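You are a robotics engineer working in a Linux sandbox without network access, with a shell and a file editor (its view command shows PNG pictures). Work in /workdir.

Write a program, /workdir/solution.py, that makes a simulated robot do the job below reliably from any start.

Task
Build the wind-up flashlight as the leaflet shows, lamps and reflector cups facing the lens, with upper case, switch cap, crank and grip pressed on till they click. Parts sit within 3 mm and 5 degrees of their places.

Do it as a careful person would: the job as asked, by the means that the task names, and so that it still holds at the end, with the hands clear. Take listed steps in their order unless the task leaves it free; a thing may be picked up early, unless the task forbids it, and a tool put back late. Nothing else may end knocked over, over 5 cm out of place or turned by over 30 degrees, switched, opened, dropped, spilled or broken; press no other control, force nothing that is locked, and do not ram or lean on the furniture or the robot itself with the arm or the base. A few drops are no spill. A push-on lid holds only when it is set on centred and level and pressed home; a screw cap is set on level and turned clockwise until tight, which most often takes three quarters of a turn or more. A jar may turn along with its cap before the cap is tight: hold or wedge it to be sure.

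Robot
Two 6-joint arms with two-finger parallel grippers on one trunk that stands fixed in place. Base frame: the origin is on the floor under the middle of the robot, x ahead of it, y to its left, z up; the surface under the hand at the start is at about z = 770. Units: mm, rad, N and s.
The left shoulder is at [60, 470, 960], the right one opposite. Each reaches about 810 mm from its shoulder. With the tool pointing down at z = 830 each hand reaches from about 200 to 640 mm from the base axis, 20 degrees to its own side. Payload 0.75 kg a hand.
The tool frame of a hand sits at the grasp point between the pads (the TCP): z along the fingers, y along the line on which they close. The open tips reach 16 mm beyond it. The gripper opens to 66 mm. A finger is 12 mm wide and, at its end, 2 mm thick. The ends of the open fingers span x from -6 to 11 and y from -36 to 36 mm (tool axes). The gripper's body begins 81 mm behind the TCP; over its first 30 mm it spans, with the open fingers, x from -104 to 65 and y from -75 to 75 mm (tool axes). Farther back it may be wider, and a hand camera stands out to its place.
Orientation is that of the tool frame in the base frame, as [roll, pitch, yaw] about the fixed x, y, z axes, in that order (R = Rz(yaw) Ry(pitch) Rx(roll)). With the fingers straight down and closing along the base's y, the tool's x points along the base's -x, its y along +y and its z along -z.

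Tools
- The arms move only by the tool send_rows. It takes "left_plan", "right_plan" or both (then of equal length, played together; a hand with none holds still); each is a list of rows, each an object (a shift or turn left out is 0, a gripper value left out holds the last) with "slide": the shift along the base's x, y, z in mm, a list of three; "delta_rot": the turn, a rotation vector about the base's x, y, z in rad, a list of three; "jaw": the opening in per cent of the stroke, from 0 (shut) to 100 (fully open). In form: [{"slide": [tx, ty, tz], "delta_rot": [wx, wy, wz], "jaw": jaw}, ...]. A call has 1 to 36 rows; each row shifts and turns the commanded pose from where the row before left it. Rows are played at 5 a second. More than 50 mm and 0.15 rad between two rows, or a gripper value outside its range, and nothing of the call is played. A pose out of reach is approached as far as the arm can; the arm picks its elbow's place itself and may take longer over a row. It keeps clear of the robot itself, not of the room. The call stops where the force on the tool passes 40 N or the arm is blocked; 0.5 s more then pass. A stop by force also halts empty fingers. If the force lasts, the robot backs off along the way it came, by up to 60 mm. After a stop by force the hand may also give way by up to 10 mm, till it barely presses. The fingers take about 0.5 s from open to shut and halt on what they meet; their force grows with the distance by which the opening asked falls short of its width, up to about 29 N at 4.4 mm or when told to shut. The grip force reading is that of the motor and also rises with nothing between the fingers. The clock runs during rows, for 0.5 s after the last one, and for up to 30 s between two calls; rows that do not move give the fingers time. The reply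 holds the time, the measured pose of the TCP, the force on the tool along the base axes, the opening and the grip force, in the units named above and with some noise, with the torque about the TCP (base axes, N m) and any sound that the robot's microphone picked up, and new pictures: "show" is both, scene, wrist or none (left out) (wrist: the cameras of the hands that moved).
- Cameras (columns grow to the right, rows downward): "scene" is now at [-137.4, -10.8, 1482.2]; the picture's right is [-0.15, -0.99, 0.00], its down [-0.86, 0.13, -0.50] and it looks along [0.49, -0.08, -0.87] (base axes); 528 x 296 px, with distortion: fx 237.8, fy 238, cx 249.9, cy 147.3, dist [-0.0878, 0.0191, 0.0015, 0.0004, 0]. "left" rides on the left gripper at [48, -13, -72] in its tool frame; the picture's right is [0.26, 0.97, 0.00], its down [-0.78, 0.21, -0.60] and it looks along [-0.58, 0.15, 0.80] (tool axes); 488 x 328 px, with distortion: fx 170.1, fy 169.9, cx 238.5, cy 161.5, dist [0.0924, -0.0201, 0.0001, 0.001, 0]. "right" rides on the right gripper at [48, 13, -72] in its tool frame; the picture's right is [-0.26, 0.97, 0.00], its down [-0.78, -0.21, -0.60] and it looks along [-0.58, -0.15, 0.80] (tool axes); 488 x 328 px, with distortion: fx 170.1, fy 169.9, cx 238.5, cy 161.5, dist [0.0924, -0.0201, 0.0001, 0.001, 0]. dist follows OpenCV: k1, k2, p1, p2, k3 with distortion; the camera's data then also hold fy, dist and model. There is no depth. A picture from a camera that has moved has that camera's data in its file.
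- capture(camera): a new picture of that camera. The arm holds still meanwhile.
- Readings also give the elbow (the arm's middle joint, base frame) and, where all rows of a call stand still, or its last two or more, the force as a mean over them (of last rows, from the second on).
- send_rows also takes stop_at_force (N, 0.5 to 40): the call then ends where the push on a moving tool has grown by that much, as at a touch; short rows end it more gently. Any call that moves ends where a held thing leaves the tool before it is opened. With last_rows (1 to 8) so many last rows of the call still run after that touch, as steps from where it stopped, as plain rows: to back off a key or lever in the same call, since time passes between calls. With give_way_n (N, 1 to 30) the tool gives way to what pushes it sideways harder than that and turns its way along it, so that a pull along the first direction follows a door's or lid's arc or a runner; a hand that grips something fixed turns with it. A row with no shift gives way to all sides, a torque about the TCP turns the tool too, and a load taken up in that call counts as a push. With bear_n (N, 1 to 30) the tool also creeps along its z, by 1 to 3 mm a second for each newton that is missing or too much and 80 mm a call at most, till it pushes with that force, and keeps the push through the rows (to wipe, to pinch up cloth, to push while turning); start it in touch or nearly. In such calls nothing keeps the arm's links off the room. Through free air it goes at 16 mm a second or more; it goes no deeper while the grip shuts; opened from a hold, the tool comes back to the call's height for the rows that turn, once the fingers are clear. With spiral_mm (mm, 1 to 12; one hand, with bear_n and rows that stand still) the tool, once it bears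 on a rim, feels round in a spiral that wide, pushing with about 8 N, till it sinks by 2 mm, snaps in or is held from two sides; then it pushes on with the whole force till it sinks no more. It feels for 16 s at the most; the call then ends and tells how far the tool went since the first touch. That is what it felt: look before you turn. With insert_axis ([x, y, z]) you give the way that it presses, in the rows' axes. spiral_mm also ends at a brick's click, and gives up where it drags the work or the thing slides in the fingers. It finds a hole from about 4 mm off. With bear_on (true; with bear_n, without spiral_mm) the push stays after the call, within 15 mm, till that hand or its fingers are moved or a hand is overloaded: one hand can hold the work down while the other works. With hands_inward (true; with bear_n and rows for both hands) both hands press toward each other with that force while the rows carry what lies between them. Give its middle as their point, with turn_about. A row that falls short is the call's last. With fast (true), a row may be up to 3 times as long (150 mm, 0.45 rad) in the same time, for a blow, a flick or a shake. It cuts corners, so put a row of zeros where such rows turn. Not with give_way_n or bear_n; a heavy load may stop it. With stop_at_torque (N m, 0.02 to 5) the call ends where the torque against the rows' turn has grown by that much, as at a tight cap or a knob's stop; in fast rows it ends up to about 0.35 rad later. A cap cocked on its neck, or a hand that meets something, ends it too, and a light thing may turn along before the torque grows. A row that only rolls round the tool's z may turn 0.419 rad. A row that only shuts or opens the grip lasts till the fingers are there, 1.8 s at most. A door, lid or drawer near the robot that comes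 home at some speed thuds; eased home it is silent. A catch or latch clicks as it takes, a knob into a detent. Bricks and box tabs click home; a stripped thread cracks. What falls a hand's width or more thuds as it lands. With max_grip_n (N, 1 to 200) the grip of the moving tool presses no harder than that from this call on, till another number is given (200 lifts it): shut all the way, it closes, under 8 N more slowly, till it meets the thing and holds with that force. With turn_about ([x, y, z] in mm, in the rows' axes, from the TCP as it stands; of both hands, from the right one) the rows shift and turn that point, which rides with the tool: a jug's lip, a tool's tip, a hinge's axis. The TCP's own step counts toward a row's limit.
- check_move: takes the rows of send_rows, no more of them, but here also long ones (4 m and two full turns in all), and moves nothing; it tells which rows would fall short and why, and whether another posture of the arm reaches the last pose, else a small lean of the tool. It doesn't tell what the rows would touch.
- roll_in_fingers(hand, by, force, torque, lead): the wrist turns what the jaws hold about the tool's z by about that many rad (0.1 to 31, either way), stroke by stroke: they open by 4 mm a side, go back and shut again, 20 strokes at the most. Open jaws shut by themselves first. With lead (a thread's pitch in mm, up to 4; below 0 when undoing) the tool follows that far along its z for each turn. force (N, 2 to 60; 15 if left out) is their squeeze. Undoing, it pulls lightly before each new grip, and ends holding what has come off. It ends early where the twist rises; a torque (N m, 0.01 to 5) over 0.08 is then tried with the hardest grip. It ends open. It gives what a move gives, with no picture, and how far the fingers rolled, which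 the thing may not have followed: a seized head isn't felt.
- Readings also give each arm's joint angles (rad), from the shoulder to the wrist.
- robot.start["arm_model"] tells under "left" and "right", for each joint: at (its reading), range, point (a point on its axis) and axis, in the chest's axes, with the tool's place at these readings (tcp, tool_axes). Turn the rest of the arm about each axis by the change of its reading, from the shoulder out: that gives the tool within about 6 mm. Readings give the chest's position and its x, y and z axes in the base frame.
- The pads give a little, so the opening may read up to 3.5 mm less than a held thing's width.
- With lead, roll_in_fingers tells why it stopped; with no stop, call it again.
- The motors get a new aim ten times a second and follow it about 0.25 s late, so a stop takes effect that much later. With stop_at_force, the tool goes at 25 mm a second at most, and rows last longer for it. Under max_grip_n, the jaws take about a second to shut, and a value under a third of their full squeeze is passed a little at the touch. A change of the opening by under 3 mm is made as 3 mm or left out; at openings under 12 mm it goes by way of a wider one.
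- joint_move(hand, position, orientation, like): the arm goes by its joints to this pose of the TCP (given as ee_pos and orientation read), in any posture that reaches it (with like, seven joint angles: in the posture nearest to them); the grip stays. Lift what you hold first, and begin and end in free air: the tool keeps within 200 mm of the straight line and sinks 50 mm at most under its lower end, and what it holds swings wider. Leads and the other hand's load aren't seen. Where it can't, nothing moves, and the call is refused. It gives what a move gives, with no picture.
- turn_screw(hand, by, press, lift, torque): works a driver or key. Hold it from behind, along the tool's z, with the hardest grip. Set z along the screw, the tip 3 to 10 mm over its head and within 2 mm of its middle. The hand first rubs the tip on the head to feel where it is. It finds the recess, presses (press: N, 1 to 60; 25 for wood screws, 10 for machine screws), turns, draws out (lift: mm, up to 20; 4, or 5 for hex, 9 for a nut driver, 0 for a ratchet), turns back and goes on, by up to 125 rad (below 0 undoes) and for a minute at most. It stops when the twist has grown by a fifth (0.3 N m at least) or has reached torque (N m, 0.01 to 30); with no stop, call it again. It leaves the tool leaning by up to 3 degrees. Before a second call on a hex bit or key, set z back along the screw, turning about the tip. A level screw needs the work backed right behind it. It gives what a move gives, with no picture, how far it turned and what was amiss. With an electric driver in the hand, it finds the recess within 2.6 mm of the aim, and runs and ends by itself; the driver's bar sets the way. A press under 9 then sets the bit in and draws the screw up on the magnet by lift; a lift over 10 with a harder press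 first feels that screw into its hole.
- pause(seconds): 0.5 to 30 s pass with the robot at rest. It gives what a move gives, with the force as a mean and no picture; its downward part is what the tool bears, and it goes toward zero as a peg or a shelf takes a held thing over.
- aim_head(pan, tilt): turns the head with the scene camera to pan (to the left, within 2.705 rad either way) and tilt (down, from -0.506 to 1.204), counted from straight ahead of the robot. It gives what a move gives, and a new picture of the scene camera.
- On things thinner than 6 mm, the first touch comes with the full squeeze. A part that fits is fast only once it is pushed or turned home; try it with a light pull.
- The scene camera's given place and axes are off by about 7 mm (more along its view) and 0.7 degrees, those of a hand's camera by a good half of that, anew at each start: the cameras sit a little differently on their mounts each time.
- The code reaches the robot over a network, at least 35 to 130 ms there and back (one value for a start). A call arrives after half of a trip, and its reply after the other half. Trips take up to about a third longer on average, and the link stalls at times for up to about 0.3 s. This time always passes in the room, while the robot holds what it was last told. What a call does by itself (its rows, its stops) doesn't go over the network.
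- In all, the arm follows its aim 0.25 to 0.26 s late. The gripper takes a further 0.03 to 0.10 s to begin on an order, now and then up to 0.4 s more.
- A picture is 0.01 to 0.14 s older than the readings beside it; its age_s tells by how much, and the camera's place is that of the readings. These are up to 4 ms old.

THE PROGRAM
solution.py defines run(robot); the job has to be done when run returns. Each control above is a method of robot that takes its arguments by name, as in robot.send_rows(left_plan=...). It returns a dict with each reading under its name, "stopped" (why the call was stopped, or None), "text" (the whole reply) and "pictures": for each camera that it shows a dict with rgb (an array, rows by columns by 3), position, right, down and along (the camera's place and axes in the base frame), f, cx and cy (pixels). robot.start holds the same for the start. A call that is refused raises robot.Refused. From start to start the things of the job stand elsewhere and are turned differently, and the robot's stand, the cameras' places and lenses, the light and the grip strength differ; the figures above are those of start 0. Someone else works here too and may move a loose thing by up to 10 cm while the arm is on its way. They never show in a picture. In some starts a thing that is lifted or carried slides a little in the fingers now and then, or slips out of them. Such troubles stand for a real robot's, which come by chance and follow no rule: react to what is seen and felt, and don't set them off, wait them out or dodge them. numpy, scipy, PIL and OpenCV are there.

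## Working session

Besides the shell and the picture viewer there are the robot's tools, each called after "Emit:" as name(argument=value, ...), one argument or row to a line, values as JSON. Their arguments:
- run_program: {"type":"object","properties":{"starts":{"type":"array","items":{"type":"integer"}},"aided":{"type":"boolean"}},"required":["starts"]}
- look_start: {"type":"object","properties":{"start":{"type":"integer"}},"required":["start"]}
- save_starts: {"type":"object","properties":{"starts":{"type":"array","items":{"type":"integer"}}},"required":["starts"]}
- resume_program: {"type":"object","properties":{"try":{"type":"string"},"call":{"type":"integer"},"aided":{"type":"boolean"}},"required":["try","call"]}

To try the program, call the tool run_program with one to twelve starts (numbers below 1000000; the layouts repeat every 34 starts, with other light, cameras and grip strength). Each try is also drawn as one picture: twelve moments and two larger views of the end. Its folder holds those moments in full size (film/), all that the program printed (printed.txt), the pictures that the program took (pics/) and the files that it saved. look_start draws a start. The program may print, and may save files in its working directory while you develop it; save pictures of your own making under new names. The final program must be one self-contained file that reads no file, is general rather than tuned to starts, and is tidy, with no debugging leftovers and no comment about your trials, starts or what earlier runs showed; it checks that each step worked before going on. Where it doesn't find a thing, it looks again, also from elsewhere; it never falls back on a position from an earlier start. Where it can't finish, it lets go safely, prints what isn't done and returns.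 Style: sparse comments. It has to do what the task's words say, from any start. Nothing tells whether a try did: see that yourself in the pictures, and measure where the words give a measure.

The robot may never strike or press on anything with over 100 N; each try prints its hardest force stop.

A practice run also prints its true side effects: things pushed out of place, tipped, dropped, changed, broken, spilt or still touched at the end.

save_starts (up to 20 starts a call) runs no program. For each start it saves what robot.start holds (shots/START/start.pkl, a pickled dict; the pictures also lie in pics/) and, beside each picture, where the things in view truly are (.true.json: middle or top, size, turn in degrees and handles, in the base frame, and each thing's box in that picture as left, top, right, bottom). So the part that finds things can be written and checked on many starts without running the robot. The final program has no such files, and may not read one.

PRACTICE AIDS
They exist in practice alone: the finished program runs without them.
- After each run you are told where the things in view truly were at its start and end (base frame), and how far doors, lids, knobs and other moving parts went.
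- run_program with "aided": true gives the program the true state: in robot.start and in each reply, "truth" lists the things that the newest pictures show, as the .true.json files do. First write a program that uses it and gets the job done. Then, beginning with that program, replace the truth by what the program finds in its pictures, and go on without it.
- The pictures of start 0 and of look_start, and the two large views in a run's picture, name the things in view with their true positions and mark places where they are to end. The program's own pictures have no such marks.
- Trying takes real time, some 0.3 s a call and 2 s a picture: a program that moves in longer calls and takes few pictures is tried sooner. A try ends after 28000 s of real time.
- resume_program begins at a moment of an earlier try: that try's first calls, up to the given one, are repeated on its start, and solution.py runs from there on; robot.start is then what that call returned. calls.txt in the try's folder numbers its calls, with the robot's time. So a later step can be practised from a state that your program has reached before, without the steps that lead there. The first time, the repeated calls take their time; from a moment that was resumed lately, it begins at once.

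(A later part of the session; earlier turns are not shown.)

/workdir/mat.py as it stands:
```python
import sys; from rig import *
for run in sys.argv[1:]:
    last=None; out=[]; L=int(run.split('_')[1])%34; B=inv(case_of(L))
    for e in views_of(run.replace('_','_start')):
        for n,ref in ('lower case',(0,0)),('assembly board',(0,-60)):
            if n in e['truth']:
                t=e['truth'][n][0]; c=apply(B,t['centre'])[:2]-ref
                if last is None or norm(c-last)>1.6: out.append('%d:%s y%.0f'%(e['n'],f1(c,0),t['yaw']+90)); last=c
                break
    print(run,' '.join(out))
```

```bash
cd /workdir; python mat.py 032_7 032_12; python lv.py 032_7 1106 1260 1 | cut -c1-190 | head -80
```

```text
032_7 22:0,0 y0 743:0,2 y0 803:3,-3 y0 1044:1,-2 y0
032_12 21:0,0 y0 673:1,-2 y0
1106 ~ refit_host drive gear sup 0.00/0.15 n0 at 17.8,0.1,40.4 t0.2
1106 ~ track crank sup 0.29/0.24 n530 at -7.6,-1.9,53.8 t1.6  TRUE -8.0,-3.0,51.0 t7
1106 ~ track crank sup 0.39/0.24 n513 at -8.1,-1.9,51.5 t6.3  TRUE -8.0,-3.0,51.0 t7
1106 < track True crank@-8.1,-1.9,51.5 t6 TRUE -8.0,-3.0,51.0 t7 mis 2.5,-4.1,7.3
1106 ==== DONE crank@-8.1,-1.9,51.5 t6 TRUE -8.0,-3.0,51.0 t7 mis 2.5,-4.1,7.3
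1106 SAVED s12 1106
1106 ==== BUILD grip robot time 2318 real 2545 cpu 207 MB 368
1113 ~ locate grip sup 0.28/0.18 n187 at 45.8,-161.5,7.3 t90
1113 ~ inspect grip sup 0.25/0.18 n183 at 46.0,-161.7,8.0 t90.1  TRUE 46.0,-163.0,7.0 t90
1113 ~ right_way_round grip sup 0.27/0.18 n190 at 45.6,-161.4,6.7 t88 margin 1.04
1119 ~ right_way_round grip sup 0.24/0.18 n405 at 45.8,-161.7,7.7 t91 margin 1.20
1119 < inspect True grip@45.8,-161.7,7.7 t91 TRUE 46.0,-163.0,7.0 t90
1119 > grasp right grip@45.8,-161.7,7.7 t91 T(-12.2,0.0,16.6 l67) 14.60
1122 ~ grasp grip sup 0.29/0.18 n84 at 46.0,-161.8,7.7 t91.4  TRUE 46.0,-163.0,7.0 t90
1124 ~ grasp grip sup 0.28/0.18 n86 at 46.2,-161.9,7.6 t91.4  TRUE 46.0,-163.0,7.0 t90
1126 r lower 46.3,-159.8,13.8 z 13.8|2 11.9|2 10.8|1 7.7|2 6.4|2 5.7|2 > 46.2,-159.3 w20.1
1134 r grip 47.1,-160.5,5.6 z 5.6|0 > 47.1,-160.5 w13.9
1140 ~ in_hand grip sup 0.38/0.18 n43 at -36.8,-3.5,91.2 t6.4  TRUE -38.0,-4.0,91.0 t5
1140 ~ in_hand grip sup 0.39/0.18 n43 at -36.8,-3.5,91.0 t6.9  TRUE -38.0,-4.0,91.0 t5
1140 ~ refit_host crank sup 0.27/0.24 n132 at -7.9,-2.7,51.4 t6.4
1142 ~ in_hand grip sup 0.37/0.18 n46 at -37.7,-4.7,79.0 t6.3  TRUE -38.0,-5.0,79.0 t5
1142 ~ in_hand grip sup 0.40/0.18 n47 at -37.7,-4.7,78.7 t7.6  TRUE -38.0,-5.0,79.0 t5
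1142 ~ refit_host crank sup 0.19/0.24 n120 at -7.9,-3.0,51.5 t6.3
1151 r lower -40.6,-5.0,74.1 z 74.1|-0 73.4|1 74.4|0 71.3|0 67.6|2 61.9|3 60.5|1 59.5|6 59.5|4 59.7|1 > -40.2,-2.9 w13.9
1161 r push -40.3,-3.9,58.5 z 58.5|7 57.9|8 58.6|3 > -39.8,-5.0 w13.9 heard: snap
1164 r grip -39.4,-5.0,58.1 z 58.1|0 > -39.4,-5.0 w18.0
1175 ~ refit_host crank sup 0.38/0.24 n439 at -7.6,-2.4,51.8 t5.7
1175 ~ track grip sup 0.20/0.18 n139 at -36.8,-5.0,60.3 t6.4  TRUE -37.0,-5.0,59.0 t8
1175 ~ track grip sup 0.26/0.18 n123 at -37.4,-4.0,59.5 t6.2  TRUE -37.0,-5.0,59.0 t8
1175 < track True grip@-37.4,-4.0,59.5 t6 TRUE -37.0,-5.0,59.0 t8 mis 0.9,-1.1,2.8
1175 ==== DONE grip@-37.4,-4.0,59.5 t6 TRUE -37.0,-5.0,59.0 t8 mis 0.9,-1.1,2.8
1175 SAVED s13 1175
1175 > rest_crank
1181 ~ rest_crank crank sup 0.33/0.24 n624 at -7.7,-2.3,51.7 t6.9  TRUE -8.0,-4.0,51.0 t8
1181 > turn_crank .
1181 > grasp left crank@-7.7,-2.3,51.7 t7 T(-8.4,-2.7,18.5 l45) 17.60
1184 ~ grasp crank sup 0.38/0.24 n180 at -8.5,-2.2,51.6 t6.6  TRUE -8.0,-4.0,51.0 t8
1186 ~ grasp crank sup 0.27/0.24 n195 at -8.5,-2.3,51.6 t7.3  TRUE -8.0,-4.0,51.0 t8
1188 l lower 18.2,0.3,57.8 z 57.8|2 57.4|2 56.8|3 56.1|2 53.0|1 53.0|2 50.6|1 > 17.8,-0.3 w23.9
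1196 l grip 18.2,1.3,50.8 z 50.8|2 > 18.2,1.3 w16.7
1197 ~ in_hand crank sup 0.20/0.24 n155 at -8.4,-1.4,51.6 t8.1  TRUE -8.0,-3.0,51.0 t8
1197 ~ in_hand crank sup 0.22/0.24 n158 at -9.1,-1.6,51.7 t8.6  TRUE -8.0,-3.0,51.0 t8
1198 l follow 20.1,1.5,50.1 z 50.1|-1 > 20.1,1.5 w16.7
1199 l step 20.2,1.3,50.2 z 50.2|-2 > 20.2,1.3 w16.7
1200 l follow 18.3,1.2,50.6 z 50.6|1 > 18.3,1.2 w16.7
1201 l step 18.7,1.5,50.0 z 50.0|1 > 18.7,1.5 w16.7
1202 l grip 17.6,1.2,49.8 z 49.8|1 > 17.6,1.2 w23.6
1213 ~ rest_crank crank sup 0.34/0.24 n621 at 4.6,-24.7,51.7 t6.5  TRUE 6.0,-27.0,51.0 t7
1213 > turn_crank .
1213 ! turn_crank Trouble('there is no room to turn the crank')
1213 PRINT crank: there is no room to turn the crank
1219 ~ rest_crank crank sup 0.35/0.24 n641 at 4.6,-24.8,51.6 t6.9  TRUE 6.0,-27.0,51.0 t7
1219 > turn_crank .
1219 ! turn_crank Trouble('there is no room to turn the crank')
1219 PRINT crank: there is no room to turn the crank
1225 ~ rest_crank crank sup 0.35/0.24 n640 at 4.7,-24.7,51.4 t7.0  TRUE 6.0,-27.0,51.0 t7
1225 > turn_crank .
1225 ! turn_crank Trouble('there is no room to turn the crank')
1225 PRINT crank: there is no room to turn the crank
1231 ~ rest_crank crank sup 0.35/0.24 n645 at 4.7,-24.8,51.6 t6.9  TRUE 6.0,-27.0,51.0 t7
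1231 > turn_crank .
1231 ! turn_crank Trouble('there is no room to turn the crank')
1231 PRINT crank: there is no room to turn the crank
1237 ~ rest_crank crank sup 0.35/0.24 n644 at 4.6,-24.7,51.5 t6.9  TRUE 6.0,-27.0,51.0 t7
1237 > turn_crank .
1237 ! turn_crank Trouble('there is no room to turn the crank')
1237 PRINT crank: there is no room to turn the crank
1243 ~ rest_crank crank sup 0.35/0.24 n644 at 4.7,-24.7,51.5 t6.8  TRUE 6.0,-27.0,51.0 t7
1243 > turn_crank .
1243 ! turn_crank Trouble('there is no room to turn the crank')
1243 PRINT crank: there is no room to turn the crank
1249 ~ rest_crank crank sup 0.35/0.24 n638 at 4.8,-24.8,51.5 t7.0  TRUE 6.0,-27.0,51.0 t7
1249 > turn_crank .
1249 ! turn_crank Trouble('there is no room to turn the crank')
1249 PRINT crank: there is no room to turn the crank
1249 ! rest_crank Missing('the crank does not rest on the switch cap')
1249 PRINT Stopped: the crank does not rest on the switch cap. Not mounted: nothing
1249 > withdraw
```

```bash
cd /workdir; python lv.py 032_12 1009 1290 1 | cut -c1-190 | head -120
```

```text
1009 ~ refit_host upper case sup 0.24/0.18 n867 at 0.5,-1.0,34.1 t0.3
1009 ~ track switch cap sup 0.43/0.15 n125 at 52.7,-0.3,45.0 t0.3  TRUE 53.0,-1.0,45.0 t0
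1009 ~ track switch cap sup 0.45/0.15 n108 at 52.6,-0.2,44.9 t0.3  TRUE 53.0,-1.0,45.0 t0
1009 < track True switch cap@52.7,-0.3,45.0 t0 TRUE 53.0,-1.0,45.0 t0 mis 0.2,-0.2,0.1
1009 ==== DONE switch cap@52.7,-0.3,45.0 t0 TRUE 53.0,-1.0,45.0 t0 mis 0.2,-0.2,0.1
1009 SAVED s11 1009
1009 ==== BUILD crank robot time 1938 real 1902 cpu 157 MB 344
1016 ~ locate crank sup 0.44/0.24 n582 at 152.5,76.0,0.3 t8
1016 ~ inspect crank sup 0.43/0.24 n579 at 152.5,75.9,0.4 t8.1  TRUE 152.0,74.0,0.0 t9
1016 < inspect True crank@152.5,76.0,0.3 t8 TRUE 152.0,74.0,0.0 t9
1016 > grasp right crank@152.5,76.0,0.3 t8 T(10.1,-3.3,16.6 l53) 17.60
1018 ~ grasp crank sup 0.43/0.24 n193 at 152.9,75.7,0.2 t8.3  TRUE 152.0,74.0,0.0 t9
1020 ~ grasp crank sup 0.35/0.24 n206 at 152.9,75.8,0.3 t8.5  TRUE 152.0,74.0,0.0 t9
1023 r lower 174.7,76.5,6.7 z 6.7|-0 3.6|1 -1.8|2 > 175.3,75.5 w23.2
1029 r grip 174.4,78.0,-0.1 z -0.1|2 > 174.4,78.0 w16.5
1034 ~ in_hand crank sup 0.48/0.24 n181 at -7.5,1.0,86.8 t1.0  TRUE -8.0,0.0,87.0 t0
1034 ~ in_hand crank sup 0.52/0.24 n178 at -7.0,1.0,87.1 t0.4  TRUE -8.0,0.0,87.0 t0
1034 ~ refit_host drive gear sup 0.19/0.15 n10 at 18.4,-0.2,39.0 t0.6
1036 ~ in_hand crank sup 0.37/0.24 n182 at -4.6,-1.4,67.4 t0.4  TRUE -5.0,-2.0,67.0 t1
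1036 ~ in_hand crank sup 0.38/0.24 n182 at -4.1,-1.3,67.9 t0.9  TRUE -5.0,-2.0,67.0 t1
1036 ~ refit_host drive gear sup 0.00/0.15 n0 at 18.4,-0.2,39.0 t0.6
1045 r lower 16.2,0.1,60.6 z 60.6|0 59.9|4 59.9|5 59.9|5 > 15.5,1.4 w16.5
1049 r feel_round 16.8,-0.6,51.8 z 51.8|4 > 16.8,-0.6 w16.5 the right tool went since the first touch: [-2.3, -1.3, -8.0] | stopped in row 2 (right hand): it sank and bears again, or is held
1050 r lower 15.5,0.7,51.8 z 51.8|8 51.9|6 > 15.5,1.0 w16.5
1052 r push 15.5,1.4,52.0 z 52.0|5 51.4|11 51.5|11 50.3|17 51.1|5 > 14.2,2.5 w16.5 heard: snap
1057 r grip 14.2,2.4,50.8 z 50.8|2 > 14.2,2.4 w20.5
1068 ~ refit_host drive gear sup 0.00/0.15 n0 at 18.4,-0.2,39.0 t0.6
1068 ~ track crank sup 0.18/0.24 n612 at -7.9,0.2,54.4 t1.3  TRUE -9.0,2.0,51.0 t8
1068 ~ track crank sup 0.39/0.24 n589 at -9.6,2.4,51.4 t7.3  TRUE -9.0,2.0,51.0 t8
1068 < track True crank@-9.6,2.4,51.4 t7 TRUE -9.0,2.0,51.0 t8 mis 4.5,-2.8,7.7
1068 ==== DONE crank@-9.6,2.4,51.4 t7 TRUE -9.0,2.0,51.0 t8 mis 4.5,-2.8,7.7
1068 SAVED s12 1068
1068 ==== BUILD grip robot time 2048 real 2042 cpu 166 MB 344
1075 ~ locate grip sup 0.23/0.18 n190 at 200.9,-101.8,7.6 t90
1075 ~ inspect grip sup 0.23/0.18 n192 at 200.8,-101.9,7.8 t90.1  TRUE 201.0,-103.0,7.0 t90
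1075 ~ right_way_round grip sup 0.23/0.18 n192 at 200.9,-101.9,7.9 t90 margin 1.30
1075 < inspect True grip@200.9,-101.9,7.9 t90 TRUE 201.0,-103.0,7.0 t90
1075 > grasp right grip@200.9,-101.9,7.9 t90 T(-10.0,0.0,17.8 l53) 14.60
1077 ~ grasp grip sup 0.24/0.18 n55 at 201.0,-101.9,7.9 t90.1  TRUE 201.0,-103.0,7.0 t90
1080 ~ grasp grip sup 0.28/0.18 n75 at 201.0,-101.8,7.9 t90.1  TRUE 201.0,-103.0,7.0 t90
1083 r lower 200.5,-103.6,13.3 z 13.3|-2 11.5|1 9.1|0 7.2|2 4.5|2 > 200.7,-104.0 w20.5
1090 r grip 200.3,-103.0,4.5 z 4.5|2 > 200.3,-103.0 w13.8
1095 ~ in_hand grip sup 0.13/0.18 n41 at -40.1,5.0,93.2 t7.2  TRUE -40.0,5.0,93.0 t7
1095 ~ in_hand grip sup 0.18/0.18 n57 at -39.8,4.9,93.4 t5.6  TRUE -40.0,5.0,93.0 t7
1095 ~ refit_host crank sup 0.37/0.24 n129 at -9.6,2.2,51.1 t7.9
1099 ~ in_hand grip sup 0.18/0.18 n42 at -38.9,4.8,78.3 t7.7  TRUE -39.0,5.0,78.0 t8
1099 ~ in_hand grip sup 0.24/0.18 n56 at -38.6,4.7,78.6 t6.2  TRUE -39.0,5.0,78.0 t8
1099 ~ refit_host crank sup 0.35/0.24 n200 at -9.0,0.9,51.2 t7.4
1105 r lower -42.4,2.2,66.2 z 66.2|-0 65.1|0 64.1|1 63.2|2 63.2|4 63.2|4 > -43.8,1.4 w13.8
1111 r feel_round -42.1,-2.3,55.7 z 55.7|2 > -42.1,-2.3 w13.8 the right tool went since the first touch: [-4.0, -1.8, -7.7] | stopped in row 2 (right hand): it sank and bears again, or is he
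1112 r lower -42.2,3.7,55.5 z 55.5|5 55.5|5 54.9|5 55.4|2 55.3|2 > -42.0,3.9 w13.8
1117 r push -42.1,2.4,55.3 z 55.3|4 53.7|11 55.5|2 > -41.3,3.2 w13.8 heard: snap
1120 r grip -42.1,2.7,55.9 z 55.9|2 > -42.1,2.7 w17.8
1131 ~ refit_host crank sup 0.40/0.24 n440 at -8.8,0.8,51.4 t7.1
1131 ~ track grip sup 0.23/0.18 n146 at -38.0,2.0,59.0 t7.6  TRUE -38.0,2.0,59.0 t8
1131 ~ track grip sup 0.26/0.18 n138 at -37.6,2.4,59.7 t7.4  TRUE -38.0,2.0,59.0 t8
1131 < track True grip@-38.0,2.0,59.0 t8 TRUE -38.0,2.0,59.0 t8 mis 0.3,-0.6,1.3
1131 ==== DONE grip@-38.0,2.0,59.0 t8 TRUE -38.0,2.0,59.0 t8 mis 0.3,-0.6,1.3
1131 SAVED s13 1131
1131 > rest_crank
1138 ~ rest_crank crank sup 0.31/0.24 n599 at -9.1,0.7,51.7 t7.0  TRUE -9.0,0.0,51.0 t8
1138 > turn_crank .
1138 > grasp right crank@-9.1,0.7,51.7 t7 T(6.1,0.0,20.5 l30) 17.60
1140 ~ grasp crank sup 0.60/0.24 n147 at -9.2,0.5,51.7 t6.9  TRUE -9.0,0.0,51.0 t8
1142 ~ grasp crank sup 0.53/0.24 n143 at -9.2,0.7,51.8 t6.9  TRUE -9.0,0.0,51.0 t8
1144 r lower 14.1,-1.9,56.6 z 56.6|2 52.9|2 50.7|1 > 14.1,-1.3 w23.8
1151 r grip 14.5,0.2,49.9 z 49.9|-0 > 14.5,0.2 w17.0
1152 ~ in_hand crank sup 0.24/0.24 n97 at -8.9,1.6,52.2 t6.5  TRUE -9.0,1.0,51.0 t7
1152 ~ in_hand crank sup 0.31/0.24 n105 at -8.5,1.1,52.9 t5.9  TRUE -9.0,1.0,51.0 t7
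1153 r follow 17.6,0.7,49.9 z 49.9|-2 > 17.6,0.7 w17.0
1154 r step 17.3,1.1,50.3 z 50.3|-1 > 17.3,1.1 w17.0
1155 r follow 17.7,1.1,51.9 z 51.9|0 > 17.7,1.1 w17.0
1156 r step 17.3,1.2,50.0 z 50.0|2 > 17.3,1.2 w17.0
1157 r follow 18.9,0.6,49.5 z 49.5|1 > 18.9,0.6 w17.0
1158 r step 18.8,0.8,49.5 z 49.5|2 > 18.8,0.8 w17.0
1159 r grip 18.2,0.6,48.6 z 48.6|1 > 18.2,0.6 w24.0
1170 ~ rest_crank crank sup 0.35/0.24 n596 at 18.6,27.4,51.5 t7.2  TRUE 19.0,27.0,51.0 t9
1170 > turn_crank .
1170 > grasp right crank@18.6,27.4,51.5 t7 T(9.0,2.9,17.9 l45) 17.60
1173 ~ grasp crank sup 0.45/0.24 n142 at 18.8,27.2,51.5 t7.2  TRUE 19.0,27.0,51.0 t9
1175 ~ grasp crank sup 0.35/0.24 n182 at 18.6,27.2,51.5 t7.3  TRUE 19.0,27.0,51.0 t9
1178 r lower 16.3,4.1,58.6 z 58.6|1 57.6|2 56.0|1 55.0|1 53.5|2 52.0|0 51.3|2 > 17.1,4.7 w23.8
1186 r grip 16.8,5.0,51.2 z 51.2|1 > 16.8,5.0 w16.5
1187 ~ in_hand crank sup 0.34/0.24 n148 at 18.0,27.7,51.8 t6.9  TRUE 18.0,27.0,51.0 t8
1187 ~ in_hand crank sup 0.49/0.24 n157 at 17.4,28.0,49.6 t12.5  TRUE 18.0,27.0,51.0 t8
1188 r follow 18.4,1.2,50.9 z 50.9|1 > 18.4,1.2 w16.5
1189 r step 18.3,1.3,51.0 z 51.0|2 > 18.3,1.3 w16.5
1190 r follow 18.6,0.7,50.8 z 50.8|3 > 18.6,0.7 w16.5
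1191 r step 18.6,0.6,50.8 z 50.8|2 > 18.6,0.6 w16.5
1192 r grip 18.9,0.0,49.1 z 49.1|2 > 18.9,0.0 w23.5
1204 ~ rest_crank crank sup 0.12/0.24 n592 at 36.4,18.0,51.6 t3.9  TRUE 39.0,20.0,51.0 t13
1204 > turn_crank .
1204 ! turn_crank Trouble('there is no room to turn the crank')
1204 PRINT crank: there is no room to turn the crank
1211 ~ rest_crank crank sup 0.17/0.24 n616 at 37.1,19.2,51.2 t6.4  TRUE 38.0,21.0,51.0 t12
1211 > turn_crank .
1211 ! turn_crank Trouble('there is no room to turn the crank')
1211 PRINT crank: there is no room to turn the crank
1218 ~ rest_crank crank sup 0.29/0.24 n610 at 37.8,21.3,51.4 t9.6  TRUE 34.0,24.0,51.0 t12
1218 > turn_crank .
1218 > grasp right crank@37.8,21.3,51.4 t10 T(9.0,6.3,15.9 l60) 17.60
1220 ~ grasp crank sup 0.28/0.24 n132 at 37.8,21.7,51.6 t10.2  TRUE 34.0,24.0,51.0 t12
1222 ~ grasp crank sup 0.31/0.24 n123 at 37.8,21.7,51.7 t10.7  TRUE 34.0,24.0,51.0 t12
1226 r lower 20.5,7.6,64.2 z 64.2|-2 64.2|-2 > 20.6,7.5 w23.8
1227 ! grasp Trouble('the fingers are blocked')
1227 ! turn_crank Trouble('the fingers are blocked')
1227 PRINT crank: the fingers are blocked
1234 ~ rest_crank crank sup 0.34/0.24 n602 at 33.4,24.7,52.0 t10.1  TRUE 34.0,24.0,51.0 t12
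1234 > turn_crank .
1234 > grasp right crank@33.4,24.7,52.0 t10 T(9.4,6.6,15.1 l60) 17.60
1237 ~ grasp crank sup 0.49/0.24 n106 at 33.5,25.0,52.0 t10.1  TRUE 34.0,24.0,51.0 t12
1239 ~ grasp crank sup 0.59/0.24 n145 at 33.6,25.0,52.0 t10.3  TRUE 34.0,24.0,51.0 t12
1241 r lower 21.0,6.9,60.3 z 60.3|2 58.6|1 57.0|2 54.8|3 53.6|2 > 21.4,7.1 w23.5
1249 r grip 20.2,6.4,51.8 z 51.8|2 > 20.2,6.4 w16.5
1250 ~ in_hand crank sup 0.31/0.24 n156 at 32.8,25.0,51.4 t10.9  TRUE 31.0,26.0,50.0 t12
1250 ~ in_hand crank sup 0.47/0.24 n157 at 32.7,24.4,56.0 t5.7  TRUE 31.0,26.0,50.0 t12
1251 r follow 21.4,4.7,50.3 z 50.3|4 > 21.4,4.7 w16.5
1252 r step 21.5,4.6,50.3 z 50.3|4 > 21.5,4.6 w16.5
1253 r grip 20.6,2.2,49.0 z 49.0|1 > 20.6,2.2 w23.5
1265 ~ rest_crank crank sup 0.30/0.24 n591 at 41.6,14.9,52.7 t6.8  TRUE 42.0,15.0,51.0 t10
```

```bash
cd /workdir; python lv.py 032_7 715 808 2 | grep -v "~ refit" | cut -c1-420 | head -60; grep -E "place_view score" runs/032_start7/log.txt | awk '$1>730 && $1<960 {printf "%s:%s ", $1,$5}'
```

```text
715 l settle -37.7,-0.5,47.3|-10,5,-0 -37.4,0.1,48.8|-10,6,1 -37.2,-0.0,49.6|-10,5,0 -38.2,-0.1,48.6|6,-3,1 -38.4,-0.8,45.7|4,-1,-0 -36.8,0.1,51.5|-10,6,1 -38.4,0.4,49.8|3,-2,1 -38.4,0.0,47.7|-1,0,0 w55.2
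723 l lower -38.4,-0.5,45.2|5,-2,0 -38.1,-0.5,43.3|4,-1,0 -38.0,-0.7,40.8|2,-1,1 -38.0,-0.9,39.1|2,0,2 -38.5,-1.5,35.8|1,-0,2 -38.1,-1.1,32.3|-9,5,1 -37.8,-0.5,31.0|4,-2,7 -37.6,-0.4,31.2|3,-0,7 -37.5,-0.2,31.3|4,-1,7 w55.2
731 < lower 1.85 F7
732 l push -36.9,0.3,30.9|6,-1,6 -37.3,-0.1,30.3|1,1,8 -37.9,-1.0,30.1|-2,-1,13 -37.7,0.3,31.5|-4,4,0 w55.2 heard: snap
736 l grip -37.8,0.3,31.3|3,-2,-1 w59.2
737 l lead_to -36.5,-0.3,30.7|2,-1,-1 w59.2
738 l rise -36.8,-0.6,31.4|-1,1,-0 -36.8,0.1,36.6|-1,-0,-2 -36.4,0.4,43.1|1,0,-4 -36.0,0.9,51.2|5,-4,-3 w59.2
742 l travel -11.6,-18.9,70.3|6,-6,-2 w66.0
743 l shot -11.5,-18.8,70.7|5,-5,-2 w66.0
743 ~ place_view score 0.51 -1.0,1.2,0.5,0.1,0.1,0.1
744 l travel 38.0,-20.9,65.3|0,-1,2 w66.0
745 l shot 38.0,-20.9,65.1|0,-1,2 w66.0
745 ~ place_view score 0.45 -0.8,1.1,-0.0,0.1,0.0,0.1
746 l travel -4.7,39.4,91.6|8,-5,-3 w66.0
747 l shot -4.7,39.4,91.9|7,-4,-3 w66.0
747 ~ place_view score 0.39 -0.6,1.0,0.2,0.1,0.0,0.1
747 ~ track upper case sup 0.26/0.18 n1205 at 0.2,0.7,33.3 t0.2  TRUE 0.0,2.0,33.0 t0
747 ~ track upper case sup 0.25/0.18 n1206 at 0.2,0.7,33.3 t0.2  TRUE 0.0,2.0,33.0 t0
747 < track True upper case@0.2,0.7,33.3 t0 TRUE 0.0,2.0,33.0 t0 mis 0.9,0.4,0.8
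747 ==== DONE upper case@0.2,0.7,33.3 t0 TRUE 0.0,2.0,33.0 t0 mis 0.9,0.4,0.8
747 SAVED s10 747
747 ==== BUILD switch cap robot time 1549 real 1659 cpu 143 MB 344
747 > seek switch cap@105.4,-1.0,3.9 t0
748 l travel -409.3,-273.5,204.6|5,-1,1 w66.0
749 r travel 110.6,-15.3,36.7|0,1,3 w66.0
750 r shot 110.7,-15.4,36.4|-0,-0,2 w66.0
750 ~ place_view score 0.31 -0.4,0.5,0.7,0.0,0.1,-0.1
751 r travel 136.2,47.2,39.7|1,1,2 w66.0
752 r shot 136.6,46.7,38.1|2,2,3 w66.0
752 ~ place_view score 0.33 -0.4,0.8,0.6,0.2,0.1,0.0
754 r travel 106.5,-18.7,33.4|2,1,2 w66.0
755 r shot 106.6,-18.7,33.1|1,2,2 w66.0
755 ~ place_view score 0.43 -0.5,0.8,0.8,0.1,0.1,0.0
755 ~ locate switch cap sup 0.54/0.15 n145 at 104.8,-0.8,4.1 t0
755 ~ inspect switch cap sup 0.55/0.15 n114 at 104.9,-0.7,3.6 t0.3  TRUE 104.0,0.0,4.0 t0
755 ~ right_way_round switch cap sup 0.54/0.15 n147 at 104.8,-0.8,4.1 t0 margin 7.30
755 < inspect True switch cap@104.8,-0.8,4.1 t0 TRUE 104.0,0.0,4.0 t0
755 > move switch cap@104.8,-0.8,4.1 t0 -
755 > grasp right switch cap@104.8,-0.8,4.1 t0 T(6.1,0.0,19.0 l30) .
756 r travel 106.1,0.1,16.0|0,2,3 w20.1
757 r shot 106.2,-0.1,15.7|1,-0,2 w20.1
757 ~ place_view score 0.30 -0.5,0.6,0.9,0.1,0.2,-0.1
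757 ~ grasp switch cap sup 0.19/0.15 n43 at 105.0,-0.7,4.1 t0.1  TRUE 104.0,0.0,4.0 t0
758 r line 106.5,-1.3,2.6|-10,-7,6 104.1,-2.4,8.8|8,6,-3 w20.1
760 r shot 104.0,-2.5,8.9|8,6,-2 w20.1
760 ~ place_view score 0.30 -0.1,0.5,0.4,0.0,0.1,-0.1
760 ~ grasp switch cap sup 0.11/0.15 n43 at 105.1,-0.6,4.1 t0.1  TRUE 104.0,0.0,4.0 t0
761 r settle 104.8,0.2,10.0|4,3,-1 w20.1
762 r lower 102.8,-0.8,8.1|4,3,-0 103.8,0.8,7.6|2,1,1 104.8,-0.2,4.8|2,2,2 w20.1
764 < lower 0.28 F2
765 r settle 104.5,-0.3,3.4|-7,-5,1 104.0,0.4,4.8|-7,-4,2 w20.1
767 r grip 103.3,0.5,5.1|-2,-2,1 w13.0
768 r rise 103.0,0.3,7.1|-5,-4,0 101.8,2.0,14.0|-4,-2,-1 103.3,-0.2,14.3|9,7,-2 w13.0
770 > insert right T(52.2,1.4,40.0 l0)
771 r travel 51.0,1.0,72.4|-10,-8,-1 w13.0
772 r shot 51.0,1.2,72.3|-8,-6,1 w13.0
772 ~ place_view score 0.42 0.0,0.6,0.1,0.0,0.0,-0.1
772 ~ in_hand switch cap sup 0.13/0.15 n41 at 51.5,-0.2,71.9 t0.1  TRUE 51.0,1.0,72.0 t0
772 ~ in_hand switch cap sup 0.20/0.15 n41 at 51.5,-0.1,71.5 t3.3  TRUE 51.0,1.0,72.0 t0
773 r line 51.6,3.6,59.6|-9,-8,-0 w13.0
743:0.51 745:0.45 747:0.39 750:0.31 752:0.33 755:0.43 757:0.30 760:0.30 772:0.42 774:0.42 803:0.27 805:0.31 808:0.26 827:0.62 827:0.44 827:0.47 827:0.53 827:0.49 827:0.52 827:0.42 827:0.55 827:0.49 849:0.35 849:0.23 849:0.35 849:0.39 849:0.30 849:0.25 849:0.20 849:0.30 849:0.32 851:0.35 853:0.41 856:0.38 858:0.36 861:0.42 863:0.35 865:0.46 868:0.38 870:0.36 874:0.37 894:0.24 896:0.27 909:0.35 911:0.33 914:0.34 916:0.40 918:0.33 920:0.37 922:0.30 925:0.36 928:0.38 931:0.42 950:0.49 953:0.50 
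```

```bash
cd /workdir; python lv.py 032_12 307 680 0 | cut -c1-150 | head -90
```

```text
307 < track True small gear@-31.3,0.0,26.4 t1 TRUE -31.0,0.0,26.0 t0 mis 0.4,0.4,0.2
307 ==== DONE small gear@-31.3,0.0,26.4 t1 TRUE -31.0,0.0,26.0 t0 mis 0.4,0.4,0.2
307 SAVED s4 307
307 ==== BUILD middle gear robot time 633 real 626 cpu 71 MB 344
315 < inspect True middle gear@-261.4,-159.2,6.9 t1 TRUE -261.0,-159.0,7.0 t0
315 > grasp left middle gear@-261.4,-159.2,6.9 t1 T(-1.3,0.0,22.4 l8) 11.60
332 > put_down left T(-111.0,-105.0,0.0 l0)
350 < inspect True middle gear@-111.0,-105.0,6.9 t1 TRUE -111.0,-105.0,7.0 t0
350 > grasp right middle gear@-111.0,-105.0,6.9 t1 T(4.6,0.0,21.7 l23) 11.60
385 r feel_round the right tool went since the first touch: [-0.1, -2.2, -1.3]
387 ! insert Trouble('the middle gear does not find its seat')
387 ! move Trouble('the middle gear does not find its seat')
387 PRINT middle gear: the middle gear does not find its seat
410 < inspect True middle gear@-108.9,-103.5,6.9 t1 TRUE -109.0,-103.0,7.0 t0
410 > grasp right middle gear@-108.9,-103.5,6.9 t1 T(-4.6,0.0,21.7 l23) 11.60
444 r feel_round the right tool went since the first touch: [-1.6, -1.6, -8.4] | stopped in row 2 (right hand): it sank and bears again, or is held fr
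456 < track True middle gear@-8.4,0.3,29.0 t1 TRUE -9.0,1.0,29.0 t0 mis 0.1,0.0,0.3
456 ==== DONE middle gear@-8.4,0.3,29.0 t1 TRUE -9.0,1.0,29.0 t0 mis 0.1,0.0,0.3
456 SAVED s5 456
456 ==== BUILD drive gear robot time 905 real 886 cpu 84 MB 344
463 < inspect True drive gear@-141.2,-15.5,12.2 t1 TRUE -141.0,-16.0,13.0 t0
463 > grasp left drive gear@-141.2,-15.5,12.2 t1 T(-4.6,0.0,25.2 l23) 9.00
485 > put_down left T(-80.0,-111.0,0.0 l0)
508 < inspect True drive gear@-78.2,-111.6,12.6 t0 TRUE -78.0,-111.0,13.0 t0
508 > grasp right drive gear@-78.2,-111.6,12.6 t0 T(4.6,0.0,25.2 l23) 9.00
553 < track True drive gear@17.9,0.2,38.9 t1 TRUE 18.0,1.0,39.0 t0 mis 0.2,-0.4,0.2
553 ==== DONE drive gear@17.9,0.2,38.9 t1 TRUE 18.0,1.0,39.0 t0 mis 0.2,-0.4,0.2
553 SAVED s6 553
553 ==== BUILD lamp board robot time 1066 real 1013 cpu 92 MB 344
560 < inspect True lamp board@135.6,-0.2,15.2 t1 TRUE 135.0,0.0,15.0 t0
560 > grasp right lamp board@135.6,-0.2,15.2 t1 T(0.0,-2.9,36.7 l15) 3.00
604 < track True lamp board@47.6,3.6,24.2 t9 TRUE 46.0,3.0,28.0 t16 mis 3.8,5.0,10.1
604 > press lamp board@47.6,3.6,24.2 t9
604 ! press Trouble('there is no room to press the lamp board')
604 PRINT lamp board: there is no room to press the lamp board
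611 < track True lamp board@46.1,2.6,27.3 t15 TRUE 46.0,3.0,28.0 t16 mis 4.0,8.1,16.8
611 > grasp right lamp board@46.1,2.6,27.3 t15 T(0.0,-7.6,34.6 l38) 3.00
661 r feel_round the right tool went since the first touch: [-0.5, -1.5, -3.1] | stopped in row 2 (right hand): it sank and bears again, or is held fr
678 < track True lamp board@50.6,-0.2,19.6 t1 TRUE 51.0,-1.0,19.0 t0 mis 0.7,0.4,0.6
678 ==== DONE lamp board@50.6,-0.2,19.6 t1 TRUE 51.0,-1.0,19.0 t0 mis 0.7,0.4,0.6
678 SAVED s7 678
678 ==== BUILD reflector robot time 1285 real 1241 cpu 104 MB 344
```

```bash
cd /workdir; python lv.py 032_12 366 388 2 | cut -c1-330; python lv.py 032_12 425 447 2 | cut -c1-330;  python lv.py 032_12 570 604 2 | cut -c1-330
```

```text
366 r settle -112.9,-104.2,8.8|-6,-9,1 w17.5
367 r grip -113.3,-104.4,8.8|-5,-7,2 w9.5
368 r rise -113.8,-104.0,12.2|-4,-6,1 -114.2,-103.7,17.1|-5,-6,-0 -114.3,-103.4,23.0|-3,-4,-1 w9.5
370 > insert right T(-7.7,-0.0,21.7 l1)
371 r travel -5.4,0.6,50.3|1,-0,-2 w9.5
372 r shot -5.5,0.6,50.3|0,-0,-1 w9.5
372 ~ place_view score 0.40 0.1,0.1,0.3,-0.0,0.1,-0.1
372 ~ in_hand middle gear sup 0.27/0.15 n117 at -4.0,-1.4,48.0 t0.5  TRUE -4.0,-1.0,48.0 t0
372 ~ in_hand middle gear sup 0.32/0.15 n116 at -3.6,-2.0,48.1 t1.1  TRUE -4.0,-1.0,48.0 t0
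372 ~ refit_host lower case sup 0.36/0.15 n531 at 0.2,-0.1,16.5 t0.6
373 r line -10.2,0.9,43.6|-7,-6,5 w9.5
374 r shot -10.3,1.0,43.6|-6,-6,5 w9.5
374 ~ place_view score 0.46 0.3,0.0,-0.1,-0.0,-0.0,-0.0
374 ~ in_hand middle gear sup 0.31/0.15 n117 at -9.0,-1.0,41.6 t0.7  TRUE -9.0,0.0,41.0 t3
374 ~ in_hand middle gear sup 0.30/0.15 n116 at -8.5,-1.6,42.3 t1.2  TRUE -9.0,0.0,41.0 t3
374 ~ refit_host lower case sup 0.39/0.15 n587 at 0.1,-0.0,16.5 t0.7
375 r settle -12.7,3.1,44.0|-9,-7,4 -11.0,3.1,43.4|6,6,6 -10.1,3.1,43.0|7,6,6 -9.0,2.3,41.9|7,5,5 -8.6,2.1,41.4|7,5,7 -8.3,2.1,41.6|6,4,7 -8.6,2.5,41.2|5,3,7 -8.8,2.1,40.7|3,2,7 w9.8
383 r lower -8.7,2.4,39.2|3,2,9 -9.0,2.8,39.1|-12,-12,13 w9.8
384 < lower 8.18 F13
385 r feel_round -7.1,2.4,37.8|5,4,6 w9.5 the right tool went since the first touch: [-0.1, -2.2, -1.3]
386 r lower -7.1,2.4,37.7|7,4,9 -7.2,2.4,37.7|5,3,11 w9.5
387 < lower 6.75 F11
387 ! insert Trouble('the middle gear does not find its seat')
387 ! move Trouble('the middle gear does not find its seat')
387 PRINT middle gear: the middle gear does not find its seat
388 r grip -7.2,2.4,37.7|5,3,11 w9.5
425 r settle -110.0,-102.8,7.5|-1,-2,1 -110.1,-102.8,7.1|4,4,1 w18.0
427 r grip -109.9,-102.6,6.9|3,4,1 w9.5
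428 r rise -111.0,-102.1,11.3|-5,-4,0 -111.4,-102.5,15.1|-5,-6,-0 -108.8,-102.1,16.1|7,10,-3 w9.5
430 > insert right T(-7.8,-0.1,21.8 l1)
431 r travel -7.8,2.2,58.2|5,4,0 w9.5
432 r shot -7.9,2.2,58.1|5,4,1 w9.5
432 ~ place_view score 0.37 -0.8,0.1,0.2,0.1,0.1,0.0
432 ~ in_hand middle gear sup 0.28/0.15 n110 at -6.0,0.8,57.4 t1.0  TRUE -6.0,1.0,57.0 t2
432 ~ in_hand middle gear sup 0.33/0.15 n109 at -5.3,0.0,58.2 t1.3  TRUE -6.0,1.0,57.0 t2
432 ~ refit_host lower case sup 0.33/0.15 n577 at -0.2,-0.2,16.6 t0.7
433 r line -8.6,-0.2,30.5|1,-0,2 -8.1,-1.9,41.1|8,6,-3 -8.6,1.2,43.4|9,8,-2 w9.5
436 r shot -8.8,1.4,44.3|9,7,-2 w9.5
436 ~ place_view score 0.41 0.6,-0.2,-0.2,-0.1,-0.0,-0.1
436 ~ in_hand middle gear sup 0.29/0.15 n109 at -8.2,0.1,44.1 t1.2  TRUE -8.0,1.0,44.0 t2
436 ~ in_hand middle gear sup 0.33/0.15 n108 at -7.7,-0.6,45.0 t0.6  TRUE -8.0,1.0,44.0 t2
436 ~ refit_host lower case sup 0.37/0.15 n543 at 0.3,-0.5,16.6 t0.8
437 r settle -8.8,1.2,40.4|9,8,-2 -10.1,-1.0,37.9|9,8,-1 -7.9,0.6,37.7|8,6,-2 -8.4,0.5,38.4|-3,-3,-2 -8.6,0.6,38.7|-3,-3,-2 w9.5
442 r lower -9.5,1.7,39.5|7,5,-0 -9.4,1.6,39.5|7,6,-1 w9.5
443 < lower 10.15 F-1
444 r feel_round -9.6,2.4,28.9|4,4,1 w9.5 the right tool went since the first touch: [-1.6, -1.6, -8.4] | stopped in row 2 (right hand): it sank and bears again, or is held from two sides; the
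444 < lower -0.44 F1
445 r grip -9.6,1.9,28.8|-2,-2,0 w14.5
446 r lead_to -10.0,1.7,28.8|1,1,-0 w14.5
447 r rise -9.1,0.7,30.1|-6,-4,-0 w14.5
570 r lower 135.1,1.2,23.8|-5,-3,-0 134.6,1.3,22.8|4,2,0 135.4,0.5,21.3|4,4,0 w9.5
572 < lower 0.45 F0
573 r grip 135.5,0.5,21.2|-1,-0,-0 w1.8
574 r rise 135.2,0.4,25.2|-5,-4,0 134.6,1.1,29.9|-4,-2,-2 135.5,1.1,33.4|-3,-0,-2 w1.8
576 > insert right T(49.9,0.4,3.8 l1)
577 r travel 50.8,-3.4,56.0|-6,-6,-0 w1.8
578 r shot 50.5,-3.0,56.1|-5,-4,1 w1.8
578 ~ place_view score 0.44 -0.3,-0.0,0.4,-0.0,0.1,-0.1
578 ~ in_hand lamp board sup 0.34/0.15 n88 at 50.5,-3.2,50.1 t0.2  TRUE 50.0,-3.0,51.0 t1
578 ~ in_hand lamp board sup 0.33/0.15 n88 at 50.5,-3.1,50.2 t0.0  TRUE 50.0,-3.0,51.0 t1
578 ~ refit_host lower case sup 0.42/0.15 n551 at -0.3,0.3,16.7 t0.6
579 r line 50.5,1.8,50.0|-8,-4,0 w1.8
580 r shot 50.4,1.9,50.1|-8,-6,1 w1.8
580 ~ place_view score 0.44 -0.0,0.0,0.1,-0.0,0.0,-0.0
580 ~ in_hand lamp board sup 0.30/0.15 n88 at 50.5,1.6,44.1 t0.7  TRUE 50.0,2.0,45.0 t1
580 ~ in_hand lamp board sup 0.30/0.15 n87 at 50.5,1.6,44.2 t0.8  TRUE 50.0,2.0,45.0 t1
580 ~ refit_host lower case sup 0.43/0.15 n522 at -0.4,0.3,16.6 t0.7
581 r settle 49.2,1.5,46.1|4,3,2 50.6,-0.1,42.8|6,5,0 50.0,0.4,43.8|-8,-8,-1 w1.8
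584 r lower 49.7,0.4,40.7|5,3,-0 49.2,0.2,39.2|6,5,6 48.8,1.0,38.9|6,5,9 48.7,1.3,38.7|6,4,8 w1.8
587 < lower 13.47 F8
588 r push 48.0,1.4,39.1|4,4,5 49.3,0.4,39.1|-5,-5,1 49.4,0.6,38.6|8,6,10 49.2,0.6,38.9|-3,-3,3 w1.8
592 r grip 49.4,0.5,38.8|-2,-1,1 w5.5
593 r lead_to 48.4,-0.0,37.1|6,6,-1 w5.5
594 r rise 48.4,-0.0,37.1|2,2,-1 49.1,-0.3,40.3|-3,-3,-2 48.6,0.0,49.4|-1,-2,-2 47.5,-0.0,55.0|-1,-1,-3 w5.5
597 > seek lamp board@50.0,0.3,19.3 t1
598 r travel 60.1,-5.1,63.7|4,3,-2 w66.0
599 r shot 60.0,-5.1,64.0|8,4,-2 w66.0
599 ~ place_view score 0.43 -0.3,0.1,0.1,-0.0,0.1,-0.0
600 r travel 75.0,36.4,52.9|2,2,-0 w66.0
601 r shot 75.0,36.4,52.9|3,2,-0 w66.0
601 ~ place_view score 0.37 -0.5,0.0,-0.2,0.0,0.1,0.0
603 r travel 17.6,-29.4,62.1|-6,-4,-0 w66.0
604 r shot 17.8,-29.7,62.1|-8,-5,-0 w66.0
604 ~ place_view score 0.41 0.4,0.6,0.1,0.1,-0.0,-0.0
604 ~ refit_host lower case sup 0.32/0.15 n1200 at -0.9,0.2,16.6 t0.6
604 ~ track lamp board sup 0.06/0.15 n417 at 49.5,0.4,20.7 t1.3  TRUE 46.0,3.0,28.0 t16
604 ~ track lamp board sup 0.15/0.15 n429 at 47.6,3.6,24.2 t8.8  TRUE 46.0,3.0,28.0 t16
604 < track True lamp board@47.6,3.6,24.2 t9 TRUE 46.0,3.0,28.0 t16 mis 3.8,5.0,10.1
604 > press lamp board@47.6,3.6,24.2 t9
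604 ! press Trouble('there is no room to press the lamp board')
604 PRINT lamp board: there is no room to press the lamp board
604 > seek lamp board@47.6,3.6,24.2 t9
```

```bash
cd /workdir; python lv.py 032_29 200 900 0 | cut -c1-150 | grep -vE "SAVED|> (grasp|put_down)|! (move|grasp|insert)" | head -50; echo; python lv.py 032_30 480 900 0 | cut -c1-150 | grep -vE "SAVED|> (grasp|put_down)|! (move|grasp|insert)" | head -40; python mat.py 032_29 032_30 032_15 032_9 032_0 032_2
```

```text
202 l feel_round the left tool went since the first touch: [-0.8, 2.2, -1.9] | stopped in row 2 (left hand): it sank and bears again, or is held from 
216 < track True second cell@33.0,-16.0,13.9 t1 TRUE 33.0,-17.0,14.0 t0 mis 0.3,-0.4,0.7
216 ==== DONE second cell@33.0,-16.0,13.9 t1 TRUE 33.0,-17.0,14.0 t0 mis 0.3,-0.4,0.7
216 ==== BUILD small gear robot time 493 real 535 cpu 72 MB 348
223 < inspect True small gear@-295.0,1.7,1.1 t1 TRUE -295.0,1.0,0.0 t0
261 l feel_round the left tool went since the first touch: [-0.8, 2.4, 0.2]
263 PRINT small gear: the small gear does not find its seat
287 < inspect True small gear@46.8,-80.6,9.4 t0 TRUE 47.0,-80.0,9.0 t0
296 PRINT small gear: the hand does not get there
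302 < inspect True small gear@46.6,-80.4,9.4 t1 TRUE 47.0,-80.0,9.0 t0
340 l feel_round the left tool went since the first touch: [-3.8, 2.7, -8.1] | stopped in row 2 (left hand): it sank and bears again, or is held from 
357 < track True small gear@-31.1,0.7,26.6 t1 TRUE -31.0,1.0,26.0 t0 mis 0.5,0.1,0.6
357 ==== DONE small gear@-31.1,0.7,26.6 t1 TRUE -31.0,1.0,26.0 t0 mis 0.5,0.1,0.6
357 ==== BUILD middle gear robot time 754 real 795 cpu 84 MB 348
364 < inspect True middle gear@-284.2,-116.3,5.5 t30 TRUE -284.0,-116.0,5.0 t30
406 < track True middle gear@-7.4,0.8,28.6 t0 TRUE -7.0,1.0,29.0 t0 mis 0.4,-0.3,0.5
406 ==== DONE middle gear@-7.4,0.8,28.6 t0 TRUE -7.0,1.0,29.0 t0 mis 0.4,-0.3,0.5
406 ==== BUILD drive gear robot time 845 real 864 cpu 89 MB 348
413 < inspect True drive gear@-208.1,-79.7,12.3 t0 TRUE -208.0,-80.0,13.0 t0
450 l feel_round the left tool went since the first touch: [-3.4, 3.0, -7.9] | stopped in row 2 (left hand): it sank and bears again, or is held from 
464 < track True drive gear@18.8,0.6,39.0 t1 TRUE 19.0,1.0,39.0 t0 mis 0.5,0.0,1.0
464 ==== DONE drive gear@18.8,0.6,39.0 t1 TRUE 19.0,1.0,39.0 t0 mis 0.5,0.0,1.0
464 ==== BUILD lamp board robot time 953 real 960 cpu 93 MB 348
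472 < inspect True lamp board@135.3,0.0,15.2 t0 TRUE 135.0,0.0,15.0 t0
475 PRINT lamp board: the lamp board is no longer there
482 < inspect True lamp board@137.0,0.2,15.5 t7 TRUE 137.0,0.0,16.0 t8
489 PRINT lamp board: the hand does not get there
496 < inspect True lamp board@136.9,0.1,15.4 t7 TRUE 137.0,0.0,16.0 t8
543 < track False lamp board@50.5,0.4,19.1 t0 TRUE 66.0,1.0,17.0 t37 mis 0.6,0.1,0.2
549 < inspect False lamp board@50.5,0.4,19.1 t0 TRUE 66.0,1.0,17.0 t37 mis 0.6,0.1,0.2
549 > survey
590 > take_stock .
590 < take_stock -
597 < inspect False lamp board@None TRUE 66.0,1.0,17.0 t37
604 < inspect False lamp board@None TRUE 66.0,1.0,17.0 t37
611 < inspect False lamp board@None
619 < inspect False lamp board@None TRUE 66.0,1.0,17.0 t37
625 < inspect False lamp board@None
631 < inspect False lamp board@None TRUE 66.0,1.0,17.0 t37
631 > survey
672 > take_stock .
672 < take_stock -
679 < inspect False lamp board@None
686 < inspect False lamp board@None
693 < inspect False lamp board@None
701 < inspect False lamp board@None
710 < inspect False lamp board@None
710 > survey
751 > take_stock .
751 < take_stock -

489 r feel_round the right tool went since the first touch: [-0.9, -2.0, -13.5] | stopped in row 2 (right hand): it sank and bears again, or is held f
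508 < track False reflector@61.3,-0.6,19.3 t0 TRUE 60.0,-1.0,19.0 t0 mis 0.3,-0.1,0.1
515 < inspect False reflector@61.3,-0.6,19.3 t0 TRUE 60.0,-1.0,19.0 t0 mis 0.3,-0.1,0.1
515 > survey
553 > take_stock .
553 < take_stock -
560 < inspect False reflector@None TRUE 49.0,4.0,19.0 t0
566 < inspect False reflector@None TRUE 49.0,4.0,19.0 t0
573 < inspect False reflector@None TRUE 49.0,4.0,19.0 t0
581 < inspect False reflector@None TRUE 49.0,4.0,19.0 t0
587 < inspect False reflector@None TRUE 49.0,4.0,19.0 t0
587 > survey
625 > take_stock .
625 < take_stock -
632 < inspect False reflector@None TRUE 49.0,4.0,19.0 t0
639 < inspect False reflector@None TRUE 49.0,4.0,19.0 t0
646 < inspect False reflector@None TRUE 49.0,4.0,19.0 t0
654 < inspect False reflector@None TRUE 49.0,4.0,19.0 t0
661 < inspect False reflector@None TRUE 49.0,4.0,19.0 t0
661 > survey
700 > take_stock .
700 < take_stock -
706 < inspect False reflector@None TRUE 49.0,4.0,19.0 t0
714 < inspect False reflector@None TRUE 49.0,4.0,19.0 t0
721 < inspect False reflector@None TRUE 49.0,4.0,19.0 t0
728 < inspect False reflector@None TRUE 49.0,4.0,19.0 t0
728 ! seek Missing('the reflector was not found')
728 PRINT Stopped: the reflector was not found. Not mounted: reflector, lens, upper case, switch cap, crank, grip
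728 > withdraw
032_29 21:0,0 y0 729:-5,4 y1
032_30 21:0,0 y0 560:-11,4 y1
032_15 21:0,0 y0 515:-23,2 y1
032_9 21:0,0 y0 694:2,1 y0 846:4,1 y0 957:6,1 y0
032_0 21:0,0 y0 614:-2,1 y0 617:-5,2 y2
032_2 22:0,0 y0
```

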